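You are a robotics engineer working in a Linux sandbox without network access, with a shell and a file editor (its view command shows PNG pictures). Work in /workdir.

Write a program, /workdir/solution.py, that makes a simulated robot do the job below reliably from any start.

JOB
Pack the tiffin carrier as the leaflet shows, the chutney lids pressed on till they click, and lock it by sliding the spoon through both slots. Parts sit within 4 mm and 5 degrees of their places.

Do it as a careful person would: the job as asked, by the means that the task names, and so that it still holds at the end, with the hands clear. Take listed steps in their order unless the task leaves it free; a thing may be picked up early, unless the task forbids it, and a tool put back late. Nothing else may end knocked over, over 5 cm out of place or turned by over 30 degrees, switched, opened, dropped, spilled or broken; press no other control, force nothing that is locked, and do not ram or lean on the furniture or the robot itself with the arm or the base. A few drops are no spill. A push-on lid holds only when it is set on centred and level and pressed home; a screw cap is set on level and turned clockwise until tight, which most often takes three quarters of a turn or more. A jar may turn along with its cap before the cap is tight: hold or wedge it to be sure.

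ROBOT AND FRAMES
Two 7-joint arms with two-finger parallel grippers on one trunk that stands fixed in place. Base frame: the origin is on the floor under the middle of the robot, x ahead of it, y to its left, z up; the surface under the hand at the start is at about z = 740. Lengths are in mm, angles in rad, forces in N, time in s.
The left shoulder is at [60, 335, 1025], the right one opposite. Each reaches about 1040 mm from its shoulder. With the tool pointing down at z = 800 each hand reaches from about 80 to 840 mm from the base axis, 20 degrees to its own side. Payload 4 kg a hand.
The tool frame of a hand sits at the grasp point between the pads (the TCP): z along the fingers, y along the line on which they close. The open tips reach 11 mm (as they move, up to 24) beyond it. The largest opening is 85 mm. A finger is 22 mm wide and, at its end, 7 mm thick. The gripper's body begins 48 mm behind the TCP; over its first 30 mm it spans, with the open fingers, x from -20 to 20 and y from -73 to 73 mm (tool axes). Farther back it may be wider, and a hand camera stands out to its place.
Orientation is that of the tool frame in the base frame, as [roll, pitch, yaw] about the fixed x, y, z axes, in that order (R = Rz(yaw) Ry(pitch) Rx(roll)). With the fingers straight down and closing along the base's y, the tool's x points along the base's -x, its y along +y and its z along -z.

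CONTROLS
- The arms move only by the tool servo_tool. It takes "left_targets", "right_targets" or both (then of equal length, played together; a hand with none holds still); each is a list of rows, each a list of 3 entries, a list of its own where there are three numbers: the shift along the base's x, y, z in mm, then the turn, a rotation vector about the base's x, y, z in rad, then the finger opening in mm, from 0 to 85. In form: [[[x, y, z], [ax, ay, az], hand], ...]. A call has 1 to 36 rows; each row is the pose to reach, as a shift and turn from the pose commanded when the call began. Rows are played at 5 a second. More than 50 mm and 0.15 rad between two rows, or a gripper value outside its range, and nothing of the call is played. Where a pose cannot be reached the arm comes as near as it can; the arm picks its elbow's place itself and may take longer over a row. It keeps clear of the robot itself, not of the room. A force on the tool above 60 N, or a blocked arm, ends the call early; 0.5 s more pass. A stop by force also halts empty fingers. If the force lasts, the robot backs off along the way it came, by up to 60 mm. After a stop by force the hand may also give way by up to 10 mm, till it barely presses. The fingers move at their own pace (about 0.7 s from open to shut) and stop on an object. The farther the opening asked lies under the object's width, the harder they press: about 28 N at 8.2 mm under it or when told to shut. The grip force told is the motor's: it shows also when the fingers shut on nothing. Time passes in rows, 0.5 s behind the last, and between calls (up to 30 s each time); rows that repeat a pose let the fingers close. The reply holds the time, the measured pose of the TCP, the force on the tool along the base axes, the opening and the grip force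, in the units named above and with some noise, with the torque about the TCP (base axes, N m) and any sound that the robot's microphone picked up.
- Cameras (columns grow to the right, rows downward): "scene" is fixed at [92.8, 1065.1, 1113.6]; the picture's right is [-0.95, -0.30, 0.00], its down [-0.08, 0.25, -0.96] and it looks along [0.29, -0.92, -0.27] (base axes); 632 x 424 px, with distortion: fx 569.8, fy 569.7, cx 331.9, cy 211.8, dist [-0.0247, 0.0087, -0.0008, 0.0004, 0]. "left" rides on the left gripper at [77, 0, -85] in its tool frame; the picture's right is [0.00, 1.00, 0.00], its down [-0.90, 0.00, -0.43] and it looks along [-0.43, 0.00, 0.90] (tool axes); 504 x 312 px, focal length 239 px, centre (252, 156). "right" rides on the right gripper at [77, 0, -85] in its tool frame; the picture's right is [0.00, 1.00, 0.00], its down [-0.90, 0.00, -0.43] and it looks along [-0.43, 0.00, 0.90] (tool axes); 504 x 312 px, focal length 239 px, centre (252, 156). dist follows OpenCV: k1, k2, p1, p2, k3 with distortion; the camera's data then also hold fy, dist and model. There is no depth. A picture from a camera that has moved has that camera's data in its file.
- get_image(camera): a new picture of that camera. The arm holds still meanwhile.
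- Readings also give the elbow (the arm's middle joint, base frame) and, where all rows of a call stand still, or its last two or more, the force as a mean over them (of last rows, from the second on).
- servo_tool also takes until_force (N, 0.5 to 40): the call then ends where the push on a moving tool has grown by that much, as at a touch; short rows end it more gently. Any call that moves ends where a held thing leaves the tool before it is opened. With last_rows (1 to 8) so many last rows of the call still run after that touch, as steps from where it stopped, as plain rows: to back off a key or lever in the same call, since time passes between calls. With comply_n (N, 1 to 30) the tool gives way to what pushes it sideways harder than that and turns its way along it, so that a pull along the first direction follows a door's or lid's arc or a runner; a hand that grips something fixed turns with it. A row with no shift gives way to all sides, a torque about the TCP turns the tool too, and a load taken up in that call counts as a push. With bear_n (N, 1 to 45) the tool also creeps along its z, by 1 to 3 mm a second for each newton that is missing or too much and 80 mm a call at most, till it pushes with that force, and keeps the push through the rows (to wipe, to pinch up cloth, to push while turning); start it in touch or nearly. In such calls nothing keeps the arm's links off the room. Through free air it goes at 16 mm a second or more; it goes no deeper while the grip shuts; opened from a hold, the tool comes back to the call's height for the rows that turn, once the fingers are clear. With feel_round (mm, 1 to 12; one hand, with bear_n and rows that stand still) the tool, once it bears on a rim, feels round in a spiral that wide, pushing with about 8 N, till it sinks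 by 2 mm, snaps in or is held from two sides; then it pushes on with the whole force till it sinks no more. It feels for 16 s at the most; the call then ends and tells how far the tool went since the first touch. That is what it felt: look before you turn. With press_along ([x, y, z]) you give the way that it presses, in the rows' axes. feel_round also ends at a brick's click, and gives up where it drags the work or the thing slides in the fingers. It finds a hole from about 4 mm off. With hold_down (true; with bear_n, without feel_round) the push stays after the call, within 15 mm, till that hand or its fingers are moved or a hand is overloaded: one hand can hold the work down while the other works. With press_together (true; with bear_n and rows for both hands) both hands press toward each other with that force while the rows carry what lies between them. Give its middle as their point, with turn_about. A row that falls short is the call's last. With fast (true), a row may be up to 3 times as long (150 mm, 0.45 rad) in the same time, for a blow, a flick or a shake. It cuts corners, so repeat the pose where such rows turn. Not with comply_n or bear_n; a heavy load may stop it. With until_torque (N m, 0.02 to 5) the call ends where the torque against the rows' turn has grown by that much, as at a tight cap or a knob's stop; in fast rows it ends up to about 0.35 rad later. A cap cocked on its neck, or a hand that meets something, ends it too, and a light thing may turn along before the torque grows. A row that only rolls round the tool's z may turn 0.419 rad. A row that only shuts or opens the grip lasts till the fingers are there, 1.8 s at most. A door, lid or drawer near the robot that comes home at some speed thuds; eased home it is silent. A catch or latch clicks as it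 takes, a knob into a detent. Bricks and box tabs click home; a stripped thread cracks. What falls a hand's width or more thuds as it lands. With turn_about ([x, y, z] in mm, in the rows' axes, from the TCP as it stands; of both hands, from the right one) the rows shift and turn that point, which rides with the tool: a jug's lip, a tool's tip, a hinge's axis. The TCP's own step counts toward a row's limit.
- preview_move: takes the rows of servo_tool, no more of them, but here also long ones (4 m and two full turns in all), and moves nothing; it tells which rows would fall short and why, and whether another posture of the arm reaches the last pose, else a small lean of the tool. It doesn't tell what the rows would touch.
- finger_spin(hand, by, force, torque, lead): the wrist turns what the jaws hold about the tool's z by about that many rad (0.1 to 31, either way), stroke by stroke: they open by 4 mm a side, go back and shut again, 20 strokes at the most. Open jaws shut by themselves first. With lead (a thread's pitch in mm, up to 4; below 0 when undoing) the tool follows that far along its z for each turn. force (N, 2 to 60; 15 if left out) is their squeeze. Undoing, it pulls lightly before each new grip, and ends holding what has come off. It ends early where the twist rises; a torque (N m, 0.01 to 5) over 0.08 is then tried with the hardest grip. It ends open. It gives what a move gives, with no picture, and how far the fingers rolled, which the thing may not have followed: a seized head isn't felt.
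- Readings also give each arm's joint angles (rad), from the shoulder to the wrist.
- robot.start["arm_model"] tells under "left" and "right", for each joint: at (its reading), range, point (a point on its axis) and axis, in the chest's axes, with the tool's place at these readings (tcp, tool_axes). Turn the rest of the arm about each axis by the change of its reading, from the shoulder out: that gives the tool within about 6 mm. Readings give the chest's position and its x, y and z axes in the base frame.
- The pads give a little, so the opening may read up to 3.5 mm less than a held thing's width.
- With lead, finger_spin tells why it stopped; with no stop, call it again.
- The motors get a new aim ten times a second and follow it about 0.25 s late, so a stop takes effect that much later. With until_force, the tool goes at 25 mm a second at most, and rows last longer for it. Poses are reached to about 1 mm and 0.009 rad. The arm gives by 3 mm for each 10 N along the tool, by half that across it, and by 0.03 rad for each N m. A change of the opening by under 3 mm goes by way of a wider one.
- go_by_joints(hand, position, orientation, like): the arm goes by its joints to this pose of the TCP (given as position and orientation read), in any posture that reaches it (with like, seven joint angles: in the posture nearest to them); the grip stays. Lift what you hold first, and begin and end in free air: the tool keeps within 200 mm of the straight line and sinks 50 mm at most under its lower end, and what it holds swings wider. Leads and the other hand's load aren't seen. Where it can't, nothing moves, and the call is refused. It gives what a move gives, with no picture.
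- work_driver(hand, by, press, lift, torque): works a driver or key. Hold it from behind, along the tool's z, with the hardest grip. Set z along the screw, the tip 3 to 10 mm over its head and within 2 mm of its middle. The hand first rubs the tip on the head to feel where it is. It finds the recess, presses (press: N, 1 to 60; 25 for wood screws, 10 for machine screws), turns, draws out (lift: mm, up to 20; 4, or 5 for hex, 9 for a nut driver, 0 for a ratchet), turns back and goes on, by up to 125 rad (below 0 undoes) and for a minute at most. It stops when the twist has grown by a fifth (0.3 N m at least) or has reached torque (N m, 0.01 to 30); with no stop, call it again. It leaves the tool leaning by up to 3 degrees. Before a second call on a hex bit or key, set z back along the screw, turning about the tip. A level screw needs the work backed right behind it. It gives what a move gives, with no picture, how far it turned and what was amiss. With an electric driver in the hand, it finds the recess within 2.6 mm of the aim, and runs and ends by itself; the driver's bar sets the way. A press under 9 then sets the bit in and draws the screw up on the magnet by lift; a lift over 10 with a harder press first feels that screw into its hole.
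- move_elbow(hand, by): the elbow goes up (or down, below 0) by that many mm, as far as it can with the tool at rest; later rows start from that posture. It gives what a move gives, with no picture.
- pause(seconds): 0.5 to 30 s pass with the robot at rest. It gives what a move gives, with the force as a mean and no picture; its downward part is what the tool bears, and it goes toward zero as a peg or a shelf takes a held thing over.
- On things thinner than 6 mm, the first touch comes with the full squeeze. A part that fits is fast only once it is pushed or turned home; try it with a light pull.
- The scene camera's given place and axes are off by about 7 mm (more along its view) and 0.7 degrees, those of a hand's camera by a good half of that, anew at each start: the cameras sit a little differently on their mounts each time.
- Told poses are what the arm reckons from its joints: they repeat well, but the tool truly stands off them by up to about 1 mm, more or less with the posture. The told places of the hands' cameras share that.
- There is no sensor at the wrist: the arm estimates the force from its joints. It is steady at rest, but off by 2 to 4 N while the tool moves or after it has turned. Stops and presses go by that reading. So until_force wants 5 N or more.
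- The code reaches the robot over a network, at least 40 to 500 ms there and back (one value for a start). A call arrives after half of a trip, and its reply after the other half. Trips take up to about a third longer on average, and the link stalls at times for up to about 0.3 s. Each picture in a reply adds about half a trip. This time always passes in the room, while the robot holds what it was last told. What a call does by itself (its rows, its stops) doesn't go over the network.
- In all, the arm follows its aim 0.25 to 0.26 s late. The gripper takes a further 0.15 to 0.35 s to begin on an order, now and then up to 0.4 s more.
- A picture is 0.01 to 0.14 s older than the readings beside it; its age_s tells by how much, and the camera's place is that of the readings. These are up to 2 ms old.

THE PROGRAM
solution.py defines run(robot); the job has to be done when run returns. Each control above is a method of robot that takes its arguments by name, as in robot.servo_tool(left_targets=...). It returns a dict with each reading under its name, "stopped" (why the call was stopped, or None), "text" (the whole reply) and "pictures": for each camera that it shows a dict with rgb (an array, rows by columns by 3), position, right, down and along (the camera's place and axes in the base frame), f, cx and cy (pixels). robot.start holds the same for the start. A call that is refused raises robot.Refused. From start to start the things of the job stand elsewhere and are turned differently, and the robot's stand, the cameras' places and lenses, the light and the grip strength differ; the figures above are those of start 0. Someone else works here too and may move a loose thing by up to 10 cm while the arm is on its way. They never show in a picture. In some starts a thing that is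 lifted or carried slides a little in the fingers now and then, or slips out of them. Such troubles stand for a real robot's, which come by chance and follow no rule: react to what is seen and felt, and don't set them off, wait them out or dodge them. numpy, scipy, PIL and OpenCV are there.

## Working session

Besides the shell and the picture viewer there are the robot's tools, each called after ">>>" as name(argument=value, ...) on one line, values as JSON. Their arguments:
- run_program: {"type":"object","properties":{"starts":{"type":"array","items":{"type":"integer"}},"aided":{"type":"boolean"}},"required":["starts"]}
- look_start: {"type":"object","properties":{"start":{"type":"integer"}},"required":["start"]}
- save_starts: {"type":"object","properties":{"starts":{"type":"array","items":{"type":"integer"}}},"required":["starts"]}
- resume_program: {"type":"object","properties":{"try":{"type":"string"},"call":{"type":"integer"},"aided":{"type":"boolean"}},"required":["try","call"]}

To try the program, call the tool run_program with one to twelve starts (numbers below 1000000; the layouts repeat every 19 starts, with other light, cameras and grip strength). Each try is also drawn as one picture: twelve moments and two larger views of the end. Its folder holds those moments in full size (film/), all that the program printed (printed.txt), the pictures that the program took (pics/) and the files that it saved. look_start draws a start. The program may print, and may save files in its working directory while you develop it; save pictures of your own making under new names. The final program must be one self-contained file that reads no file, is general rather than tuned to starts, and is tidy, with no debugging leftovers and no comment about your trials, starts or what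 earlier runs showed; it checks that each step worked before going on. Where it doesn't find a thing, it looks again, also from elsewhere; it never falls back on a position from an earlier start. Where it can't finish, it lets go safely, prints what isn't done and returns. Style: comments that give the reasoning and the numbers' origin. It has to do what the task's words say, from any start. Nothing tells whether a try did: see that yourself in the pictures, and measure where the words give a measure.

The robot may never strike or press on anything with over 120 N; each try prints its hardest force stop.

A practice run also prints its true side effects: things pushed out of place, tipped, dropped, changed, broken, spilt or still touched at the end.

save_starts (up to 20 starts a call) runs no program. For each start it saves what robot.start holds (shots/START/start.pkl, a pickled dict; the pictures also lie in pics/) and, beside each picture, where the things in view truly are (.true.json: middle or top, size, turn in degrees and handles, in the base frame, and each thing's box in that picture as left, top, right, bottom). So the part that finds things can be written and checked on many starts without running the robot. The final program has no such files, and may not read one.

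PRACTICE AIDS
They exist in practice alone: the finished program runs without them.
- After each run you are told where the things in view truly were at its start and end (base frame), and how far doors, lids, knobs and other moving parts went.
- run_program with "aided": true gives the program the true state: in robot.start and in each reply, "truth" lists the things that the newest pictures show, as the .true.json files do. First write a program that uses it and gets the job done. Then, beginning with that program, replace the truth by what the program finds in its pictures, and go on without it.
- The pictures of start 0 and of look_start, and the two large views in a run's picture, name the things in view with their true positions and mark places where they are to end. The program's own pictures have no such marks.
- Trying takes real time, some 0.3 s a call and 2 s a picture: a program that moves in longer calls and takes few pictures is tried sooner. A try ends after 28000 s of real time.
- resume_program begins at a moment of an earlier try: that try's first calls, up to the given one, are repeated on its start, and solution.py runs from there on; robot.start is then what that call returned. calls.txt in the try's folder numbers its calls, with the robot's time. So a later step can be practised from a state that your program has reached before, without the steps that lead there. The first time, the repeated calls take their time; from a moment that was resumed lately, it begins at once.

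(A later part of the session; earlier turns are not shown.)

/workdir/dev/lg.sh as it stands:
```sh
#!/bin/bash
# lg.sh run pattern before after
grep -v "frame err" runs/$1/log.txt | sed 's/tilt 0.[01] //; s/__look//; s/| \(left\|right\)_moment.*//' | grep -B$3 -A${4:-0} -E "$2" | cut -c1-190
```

```bash
cd /workdir && dev/lg.sh 010_start3 "PRINT" 6; dev/lg.sh 010_start4 "PRINT" 5;  dev/lg.sh 010_start2 "PRINT" 12
```

```text
546s c323 look v057_l_take [467.7  68.9 822.5] [137  28   0] w 37.4 q3 -0.4
546s c323   sight pakoda 0.75 [456.8  79.1 744. ] yaw 151.6 moved [ 0.4 -0.2 -0. ] [-0.   0.  -1.2] err [-0.2  1.1 -0. ] yaw -3.4 ttilt 0
550s c324   feel_to left 0.8 [-0.2 -0.7 -0.3] z 772.1 F [ 0.7 -0.1 -0.9]
552s c325 STOP stopped in row 1 (left hand): the held thing left the tool; the commanded pose is now the measured one
552s c325   grip 22.3 -> 24.6 5.6 F [0.7 1.  1.1]
554s c326 STOP stopped in row 4 (left hand): the held thing left the tool; the commanded pose is now the measured one
554s c326 PRINT the pakoda slipped out of the fingers
--
734s c426   grip 38.0 -> 37.8 0.0 F [0.9 1.4 1.3]
736s c429 look v075_l_take [461.9  69.7 822.5] [125  28   0] w 37.8 q3 -0.4
736s c429   sight pakoda 0.75 [452.5  81.8 744. ] yaw 136.7 moved [ 0.  -0.7 -0. ] [-0.   0.  -4.1] err [-0.5  0.8 -0. ] yaw -3.3 ttilt 0
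740s c430   feel_to left 0.6 [-0.1  0.1  0.6] z 773.1 F [-0.6 -0.1  0.5]
741s c431   grip 22.3 -> 24.2 6.0 F [-2.1 -0.1  2.4]
742s c432 STOP stopped in row 4 (left hand): the held thing left the tool; the commanded pose is now the measured one
742s c432 PRINT the pakoda slipped out of the fingers
--
928s c533   grip 39.3 -> 39.4 0.2 F [0.9 0.4 0.4]
930s c536 look v093_l_take [456.3  72.1 822.9] [109  28   0] w 39.4 q3 -0.1
930s c536   sight pakoda 0.75 [450.7  85.8 744. ] yaw 121.8 moved [-0.  -0.8 -0. ] [-0.  0. -3.] err [-0.3  0.8 -0. ] yaw -4.2 ttilt 0
933s c537   feel_to left 0.9 [-0.7 -0.4 -0.5] z 771.9 F [-0.5 -0.9 -0.2]
935s c538   grip 22.3 -> 25.0 7.8 F [-0.2 -1.9  2.7]
936s c539 STOP stopped in row 4 (left hand): the held thing left the tool; the commanded pose is now the measured one
936s c539 PRINT the pakoda slipped out of the fingers
--
975s c566 look v098_r_overview [ 417.1 -344.7 1070. ] [180 -25   0] w 85.0 q3 0.2
978s c569 look v099_r_overview [ 373.4 -195.1 1094.8] [180   0   0] w 85.0 q3 -0.1
1002s c575 look v100_l_look_down [431.8 388.  980.7] [-75 -25   0] w 85.0 q3 0.3
1002s c575   sight red tin 0.40 [423.7 420.5 745.9] yaw -90.0 moved [-1.   1.6 -0.1] [-0.   0.   0.1] err [-90.3 196.5  -0.1] yaw 12.0 ttilt 0
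1002s c575 REL red tin [514.0, 224.0, 774.0] -102.0 0
1002s c575   sight pakoda 0.00 [455.8 394.4 752. ] yaw -74.3 moved [10. 10. -0.] [  0.    0.  -17.2] err [-40.2 127.4  -0. ] yaw 177.7 ttilt 0
1002s c575 PRINT a pakoda is not in its place
--
1200s c687   held pakoda 0.25 moved [ 3.4  3.5 -0. ] err [4.8 6.1 2.1] yaw 12.0 ttilt 7
1200s c687   sight red tin 0.16 [514.8 225.  746. ] yaw -102.2 moved [ 1.2  0.4 -0. ] [ 0.  -0.  -0.4] err [ 0.8  1.  -0. ] yaw -0.2 ttilt 0
1205s c691 look v120_l_check_load [495.6 197.7 846.7] [-148   28    0] w 25.0 q3 0.1
1205s c691   held pakoda 0.22 moved [-1. -0. -0.] err [3.3 5.7 2. ] yaw 12.6 ttilt 7
1205s c691   sight red tin 0.32 [514.3 224.8 745.7] yaw -102.2 moved [-0.4 -0.2 -0.3] [ 0.  0. -0.] err [ 0.3  0.8 -0.3] yaw -0.2 ttilt 0
1209s c693 STOP stopped in row 8 (left hand): the held thing left the tool; the commanded pose is now the measured one
1209s c693 PRINT the pakoda slipped out of the fingers
191s c95   sight yellow tin 0.51 [320.5 478.2 743.4] yaw -90.2 moved [ 0.   0.3 -0.4] [ 0.   0.  -0.7] err [ 1.5 -0.8 -0.6] yaw -0.2 ttilt 0
195s c96   feel_to left 0.5 [-0.  -0.2 -0.4] z 795.1 F [1.3 1.5 0.3]
196s c97   grip -6.0 -> 4.0 40.0 F [1.  1.7 0.5]
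200s c100 look v022_l_check_load [387.2 478.4 845.1] [-90   0   0] w 4.4 q3 -0.2
200s c100   sight yellow tin 0.03 [326.8 482.5 793.1] yaw -89.8 tilt 0.7 moved [5.6 4.2 0.5] [0.4 0.3 0.3] err [ 5.5  3.4 24.1] yaw -0.8 ttilt 3
200s c100 PRINT the yellow tin has shifted in the fingers
348s c197   sight red pot 0.84 [309.4 244.  739.9] yaw -0.0 moved [ 0.7  1.  -0.1] [ 0.  0. -0.] err [ 1.4  2.  -0.1] yaw 0.2 ttilt 0
351s c198   feel_to left 1.0 [-1.  -0.   0.4] z 778.4 F [0.9 0.4 1.6]
353s c199   grip 36.0 -> 45.2 44.6 F [1.9 3.6 1.7]
361s c204 look v038_l_check_load [ 458.2  237.1 1007.9] [-92   8   0] w 45.2 q3 0.0
361s c204   held red pot 0.41 moved [ 0.1  2.7 -0.1] err [1.4 3.6 3.8] yaw -0.0 ttilt 1
361s c204   sight green tin 0.33 [460.  268.3 849.8] yaw -90.8 moved [ 0.4 -1.1 -0.2] [-0.   0.   0.5] err [ 1.  -0.7 -0.2] yaw 0.2 ttilt 0
366s c208 look v039_l_check_load [459.3 233.5 944.8] [-91   8   0] w 45.2 q3 0.0
366s c208   held red pot 0.27 moved [ 0.2  0.  -0.1] err [1.5 4.3 3.5] yaw 0.0 ttilt 1
366s c208   sight green tin 0.27 [460.2 268.7 849.3] yaw -92.4 moved [ 0.1  0.4 -0.7] [-0.   0.  -1.6] err [ 1.2 -0.3 -0.7] yaw -1.4 ttilt 0
370s c210 STOP stopped in row 11 (left hand): the force on the tool changed by as much as was asked; the commanded pose now lies on the row's line, as far along as the tool got
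371s c211 STOP stopped in row 3 (left hand): the force on the tool changed by as much as was asked; the commanded pose now lies on the row's line, as far along as the tool got
371s c211   feel_to left 12.5 [ 0.2 -0.4 12.5] z 906.8 F [-1.3 -1.4  0.1]
371s c211 PRINT the red pot caught 12 mm above its place
```

```bash
cd /workdir && ls && wc -l src/*.py dev/*.py
```

```text
dev
pics
runs
shots
solution.py
src
start0
tmp
    91 src/a_head.py
    50 src/b_shapes.py
   203 src/c_view.py
   165 src/d_arm.py
   104 src/e_calibrate.py
   109 src/f_steel.py
    49 src/g_colour.py
   151 src/h_parts.py
   167 src/i_bench.py
   109 src/j_plan.py
   189 src/k_hands.py
   175 src/l_job.py
    45 dev/ba0.py
    28 dev/ba1.py
    48 dev/ba2.py
    46 dev/base.py
    16 dev/e1.py
    30 dev/e2.py
    44 dev/e3.py
    23 dev/e4.py
    13 dev/e5.py
    31 dev/e6.py
     4 dev/ed.py
    40 dev/geo.py
    96 dev/hooks.py
     2 dev/layouts.py
    61 dev/lib.py
    17 dev/m1.py
     8 dev/m2.py
     8 dev/m3.py
     9 dev/m4.py
     6 dev/m5.py
    15 dev/montage.py
    10 dev/pv.py
     6 dev/resume.py
    22 dev/t10.py
     5 dev/t11.py
    16 dev/t12.py
    33 dev/t13.py
    11 dev/t14.py
    20 dev/t15.py
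    58 dev/t16.py
    23 dev/t17.py
    16 dev/t18.py
    17 dev/t19.py
     5 dev/t3.py
    13 dev/t4.py
    17 dev/t5.py
     9 dev/t6.py
    25 dev/t7.py
    17 dev/t8.py
    11 dev/t9.py
    11 dev/t_cal.py
    12 dev/t_pad.py
    27 dev/t_pad2.py
    24 dev/x1.py
     5 dev/x2.py
  2565 total
```

```bash
cd /workdir && cat src/a_head.py src/b_shapes.py src/c_view.py
```

```text
"""Pack the tiffin carrier as its leaflet shows and lock it with the spoon.

Lengths are in mm, angles in rad, forces in N.
"""
import copy
import functools
import itertools
from collections import namedtuple

import cv2
import numpy as np
from scipy.ndimage import maximum_filter1d
from scipy.optimize import least_squares
from scipy.spatial.transform import Rotation, Slerp

X, Y, Z = np.eye(3)
DEG = np.pi / 180
TABLE = 740.0


class Trouble(Exception):
    """A step did not go as planned; the caller looks again and retries."""


# ---------------------------------------------------------------- poses

def turn(vector):
    return Rotation.from_rotvec(vector).as_matrix()


def turn_vector(matrix):
    return Rotation.from_matrix(matrix).as_rotvec()


def unit(v):
    return v / (np.linalg.norm(v, axis=-1, keepdims=True) + 1e-12)


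def heading(v):
    return np.arctan2(v[1], v[0])


def level(angle):
    """The level unit vector with this heading."""
    return np.array([np.cos(angle), np.sin(angle), 0.0])


def wrap(angle, period=2 * np.pi):
    return (angle + period / 2) % period - period / 2


def apart(a, b):
    """Distance as seen from above."""
    return np.linalg.norm((np.asarray(a) - b)[..., :2], axis=-1)


class Pose:
    """A rigid transform. `a @ b` composes poses, `a @ points` maps points."""

    def __init__(self, p=(0, 0, 0), R=np.eye(3)):
        self.p, self.R = np.array(p, float), np.array(R, float)

    @staticmethod
    def flat(p, yaw=0.0):
        return Pose(p, turn(Z * yaw))

    def __matmul__(self, other):
        if isinstance(other, Pose):
            return Pose(self @ other.p, self.R @ other.R)
        return np.asarray(other, float) @ self.R.T + self.p

    def __add__(self, shift):
        return Pose(self.p + shift, self.R)

    def nudged(self, step):
        """Shifted by step[:3] and turned by step[3:], both in its own axes."""
        return self @ Pose(step[:3], turn(step[3:]))

    @property
    def inv(self):
        return Pose(-self.p @ self.R, self.R.T)

    @property
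    def yaw(self):
        return heading(self.R[:, 0])

    @property
    def tilt(self):
        return np.arccos(min(1.0, abs(self.R[2, 2])))


# ---------------------------------------------------------------- the hand's shape

def tip_reach(opening):
    """How far the tips stand beyond the TCP. They swing on 57 mm links: 11 mm open, 24 shut."""
    return np.sqrt(57.0 ** 2 - (opening / 2 - 6.0) ** 2) - 32.7


@functools.lru_cache(64)
def finger_boxes(opening):
    """Both fingers as (low, high) corners in tool axes, measured with the other hand's camera."""
    half, tip = opening / 2, tip_reach(opening)
    boxes = [((-11, half, tip - 38), (11, half + 7.5, tip)),                # pad
             ((-8, half, tip - 38), (8, half + 13.5, tip - 6.5)),           # its backing
             ((-14, half, tip - 44), (14, half + 18, tip - 38))]            # its joint
    for share in (0.25, 0.5, 0.75, 1.0):                                    # the slanting links
        out = half + 30 + share * max(37 - half, 0)
        bottom = tip - 43 + (share - 0.25) * (-25 - tip)
        thick = 14 if share == 0.25 else 19.5
        boxes.append(((-thick, min(half, 25), -92), (thick, out, bottom)))
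    boxes = np.array(boxes, float)
    return np.concatenate([boxes, np.sort(boxes * [1, -1, 1], axis=1)])


BODY_BOXES = np.array([((-21, -42, -100), (21, 42, -47)),       # palm
                       ((-30, -40, -100), (30, 40, -78)),
                       ((-57, -14, -122), (-30, 14, -82)),      # plug
                       ((63, -15, -116), (100, 15, -82)),       # camera
                       ((30, -15, -128), (70, 15, -104)),       # its bracket
                       ((0, -47, -175), (78, 47, -137)),        # the wrist's sensor housing
                       ((-55, -55, -370), (55, 55, -245))], float)  # wrist joint
WRIST_RADIUS = 39.0  # from 100 mm behind the TCP


def hand_points(opening):
    """Corners and midpoints of all the hand's boxes."""
    boxes = np.concatenate([finger_boxes(opening), BODY_BOXES])
    shares = np.array(list(itertools.product((0, 0.5, 1), repeat=3)))
    return (boxes[:, :1] + shares * (boxes[:, 1:] - boxes[:, :1])).reshape(-1, 3)


def clearance(pose, opening, points, enough=12.0):
    """The least distance between the hand and any of the points."""
    local = pose.inv @ points
    local = local[(abs(local - [20, 0, -170]) < np.add([80, 73, 195], enough)).all(1)]
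    boxes = np.concatenate([finger_boxes(opening), BODY_BOXES])[:, :, None]
    gaps = np.linalg.norm(np.maximum(np.maximum(boxes[:, 0] - local, local - boxes[:, 1]), 0), axis=2)
    wrist = np.maximum(apart(local, 0) - WRIST_RADIUS, local[:, 2] + 100)
    return min(gaps.min(initial=enough), wrist.min(initial=enough))


# ---------------------------------------------------------------- pictures

# The hand camera's nominal mount (right, down, along in tool axes).
CAMERA_TILT = 25.5 * DEG
MOUNT = Pose([77, 0, -85], turn(-CAMERA_TILT * Y) @ turn(90 * DEG * Z))


class View:
    """One hand camera picture, with the hand's pose and opening."""

    def __init__(self, picture, opening, mount):
        self.rgb = np.asarray(picture["rgb"], np.float32)
        self.f = picture["f"]
        # The stated centre counts from the pixel's corner, arrays from its middle.
        self.centre = np.array([picture["cx"], picture["cy"]]) - 0.5
        axes = np.transpose([picture["right"], picture["down"], picture["along"]])
        self.tool = Pose(picture["position"], turn(turn_vector(axes))) @ MOUNT.inv
        self.opening = opening
        self.edge_maps, self.tints = {}, {}
        self.remount(mount)

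    def remount(self, mount):
        self.camera = self.tool @ mount
        self.clear = np.ones(self.rgb.shape[:2], np.uint8)
        for low, high in finger_boxes(self.opening):
            self.clear &= 1 - self.covered(self.tool @ list(itertools.product(*zip(low, high))))

    def covered(self, points):
        """A mask of the pixels that a convex thing covers."""
        hull = cv2.convexHull(np.clip(self.project(points), -9999, 9999).round().astype(np.int32))
        return cv2.polylines(cv2.fillConvexPoly(np.zeros_like(self.clear), hull, 1), [hull], True, 1, 3)

    def only(self, clear):
        twin = copy.copy(self)
        twin.clear, twin.edge_maps, twin.tints = self.clear & clear, {}, {}
        return twin

    def past(self, points):
        """This view without the pixels that a held thing covers."""
        return self.only(1 - self.covered(points))

    def through(self, points):
        """What this view shows through an opening."""
        return self.only(self.covered(points))

    def project(self, points):
        local = self.camera.inv @ points
        return local[..., :2] / np.maximum(local[..., 2:], 1.0) * self.f + self.centre

    def rays(self, pixels):
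        slopes = (np.asarray(pixels, float) - self.centre) / self.f
        return np.concatenate([slopes, np.ones_like(slopes[..., :1])], -1) @ self.camera.R.T

    def on_plane(self, pixels, point, normal=Z):
        rays = self.rays(pixels)
        return self.camera.p + rays * ((point - self.camera.p) @ normal / (rays @ normal))[..., None]

    def sees(self, points):
        return sample(self.clear, self.project(points), cv2.INTER_NEAREST) > 0

    def chroma(self):
        """Log ratios red/green and green/blue, less those of the greyish background."""
        ratios = -np.diff(np.log(cv2.GaussianBlur(self.rgb, (0, 0), 0.6) + 8), axis=2)
        cast = np.median(ratios[(abs(ratios).max(2) < 0.25) & (self.clear > 0)], axis=0)
        return ratios - np.clip(cast, -0.08, 0.08)

    def tinted(self, tint):
        """This view with, as its first channel, how much of a tint each pixel has (0 to 120)."""
        if tint not in self.tints:
            share = self.chroma @ [1, 1j] / complex(*tint)
            amount = np.clip(share.real, 0, 1) * np.clip((38 - abs(np.angle(share, deg=True))) / 12, 0, 1)
            amount *= self.rgb.max(2) > 30
            near = cv2.blur(cv2.dilate(amount, np.ones((7, 7))), (3, 3))
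            twin = self.tints[tint] = copy.copy(self)
            twin.rgb = np.dstack([120 * amount, 0.25 * self.rgb * near[..., None]]).astype(np.float32)
            twin.edge_maps = {}
        return self.tints[tint]

    def edge_map(self, blur):
        """Edge direction as (cos, sin) of its doubled angle, so that dark-to-light and
        light-to-dark count alike: polished steel shows either. Strong edges saturate."""
        if blur not in self.edge_maps:
            smooth = cv2.GaussianBlur(self.rgb, (0, 0), 0.7)
            gx, gy = (cv2.Sobel(smooth, -1, *order, scale=1 / 8) for order in ((1, 0), (0, 1)))
            power = (gx * gx + gy * gy).mean(2) + 5.0 ** 2
            field = np.dstack([(gx * gx - gy * gy).mean(2), (2 * gx * gy).mean(2)]) / power[..., None]
            self.edge_maps[blur] = cv2.GaussianBlur(field * self.clear[..., None], (0, 0), blur)
        return self.edge_maps[blur]

    def outline(self, edges):
        """Pixels of an edge model's points, and the normals to the edges there."""
        ends = self.project(edges)
        along = unit(ends[..., 1, :] - ends[..., 0, :])
        return ends[..., 0, :], along[..., ::-1] * [-1, 1]

    def find_edges(self, pixels, normals, reach):
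        """How far along each normal the clearest edge within reach lies, and its weight."""
        steps = np.arange(-reach - 1, reach + 1.01, 0.25)
        line = pixels[:, None] + normals[:, None] * steps[:, None]
        side = normals[:, None, ::-1] * [-1, 1]
        profile = sum(sample(self.rgb, line + side * k, cv2.INTER_CUBIC) for k in (-1, 0, 1)) / 3
        contrast = np.linalg.norm(profile[:, 4:] - profile[:, :-4], axis=2)
        steps = steps[2:-2]
        before, here, after = contrast[:, :-2], contrast[:, 1:-1], contrast[:, 2:]
        peaks = here * (here >= before) * (here > after)
        best = (np.sqrt(peaks) * np.exp(-0.5 * (steps[1:-1] / reach) ** 2)).argmax(1)
        before, here, after, peak = (a[np.arange(len(best)), best] for a in (before, here, after, peaks))
        gap = steps[1:-1][best] + 0.125 * np.clip((after - before) / (2 * here - before - after + 1e-6), -1, 1)
        visible = sample(self.clear, line[:, [0, -1]], cv2.INTER_NEAREST).all(1)
        return gap, visible * peak ** 2 / (peak ** 2 + 12.0 ** 2), visible


def sample(image, pixels, interpolation=cv2.INTER_LINEAR):
    """The image's values at any array of pixel places; 0 outside of it."""
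    flat = np.clip(pixels, -999, 9999).astype(np.float32).reshape(-1, 2)
    grid = np.pad(flat, ((0, -len(flat) % 256 + 256), (0, 0))).reshape(-1, 256, 2)
    values = cv2.remap(image, grid, None, interpolation)
    return values.reshape(-1, *image.shape[2:])[:len(flat)].reshape(np.shape(pixels)[:-1] + image.shape[2:])


# An edge model is an array (n, 2, 3): points on a thing's edges, each with a
# second point 1 mm farther along that edge.

def line(a, b, spacing=2.0):
    a, b = np.array(a, float), np.array(b, float)
    count = max(2, round(np.linalg.norm(b - a) / spacing))
    points = a + (b - a) * ((np.arange(count) + 0.5) / count)[:, None]
    return np.stack([points, points + unit(b - a)], 1)


def ring(radius, z, spacing=3.0):
    angles = np.linspace(0, 2 * np.pi, max(6, round(2 * np.pi * radius / spacing)), endpoint=False)
    out = np.stack([np.cos(angles), np.sin(angles), 0 * angles], 1)
    return np.stack([out * radius, out * radius + np.cross(Z, out)], 1) + Z * z


def silhouette(points):
    """The edge model of a convex thing, given points all over its surface."""
    def model(eye):
        axes = np.linalg.svd((points.mean(0) - eye)[None])[2]
        local = (points - eye) @ axes.T
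        flat = (local[:, 1:] / local[:, :1] * np.linalg.norm(eye)).astype(np.float32)
        loop = cv2.convexHull(flat, returnPoints=False).ravel()
        loop = np.r_[loop, loop[0]]
        way = np.r_[0, np.linalg.norm(np.diff(flat[loop], axis=0), axis=1).cumsum()]
        at = np.linspace(0, way[-1], 64, endpoint=False)[:, None] + [0, 1]
        return np.dstack([np.interp(at % way[-1], way, column) for column in points[loop].T])
    return model


def mirrored(edges, *axes):
    edges = np.concatenate(edges)
    for axis in axes:
        edges = np.concatenate([edges, edges * (1 - 2 * axis)])
    return edges


def search_edges(views, model, guess, span, step, yaws=(0.0,), blur=1.5):
    """The pose, on a level grid round the guess, at which a model best covers the edges seen."""
    ticks = np.arange(-span, span + 0.01, step)
    shifts = np.array([[x, y, 0] for x in ticks for y in ticks])
    best = (-np.inf, guess)
    for yaw in yaws:
        pose = guess @ Pose.flat((0, 0, 0), yaw)
        score = 0
        for view in views:
            edges = pose @ model(pose.inv @ view.camera.p)
            nx, ny = view.outline(edges)[1].T
            seen = sample(view.edge_map(blur), view.project(edges[:, 0] + shifts[:, None]))
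            score = score + (seen[..., 0] * (nx * nx - ny * ny) + seen[..., 1] * 2 * nx * ny).mean(1)
        if score.max() > best[0]:
            best = (score.max(), pose + shifts[score.argmax()])
    return best[1], best[0] / len(views)


def fit_edges(views, model, guess, slack, reaches=(5, 3, 2, 1.5)):
    """Refine a pose until the model lies on the edges seen.

    `model(eye)` gives the edges that show from a camera place in the thing's own axes.
    `slack` tells how far the guess may be off along and about those axes.
    Returns the pose and the share of the visible model that lies on an edge.
    """
    slack, state = np.array(slack, float), np.zeros(6)
    for reach in reaches:
        pose = guess.nudged(state * slack)
        found = []
        for view in views:
            edges = model(pose.inv @ view.camera.p)
            pixels, normals = view.outline(pose @ edges)
            moved = [view.project(guess.nudged((state + 0.01 * e) * slack) @ edges[:, 0]) for e in np.eye(6)]
            slopes = ((np.array(moved) - pixels) * normals).sum(2).T / 0.01
            found.append((slopes, *view.find_edges(pixels, normals, reach)))
        slopes, gaps, weights, visible = (np.concatenate(column) for column in zip(*found))
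        change = np.zeros(6)
        for scale in np.geomspace(reach, reach / 3, 5):  # Cauchy weights drop stray edges
            trust = weights / (1 + ((gaps - slopes @ change) / scale) ** 2)
            change = np.linalg.solve((slopes.T * trust) @ slopes + np.eye(6), (slopes.T * trust) @ gaps - state)
        state += change
    on_edge = (abs(gaps - slopes @ change) < 1.0) & (weights > 0.25)
    return guess.nudged(state * slack), on_edge.sum() / max(visible.sum(), 0.3 * len(gaps))
```

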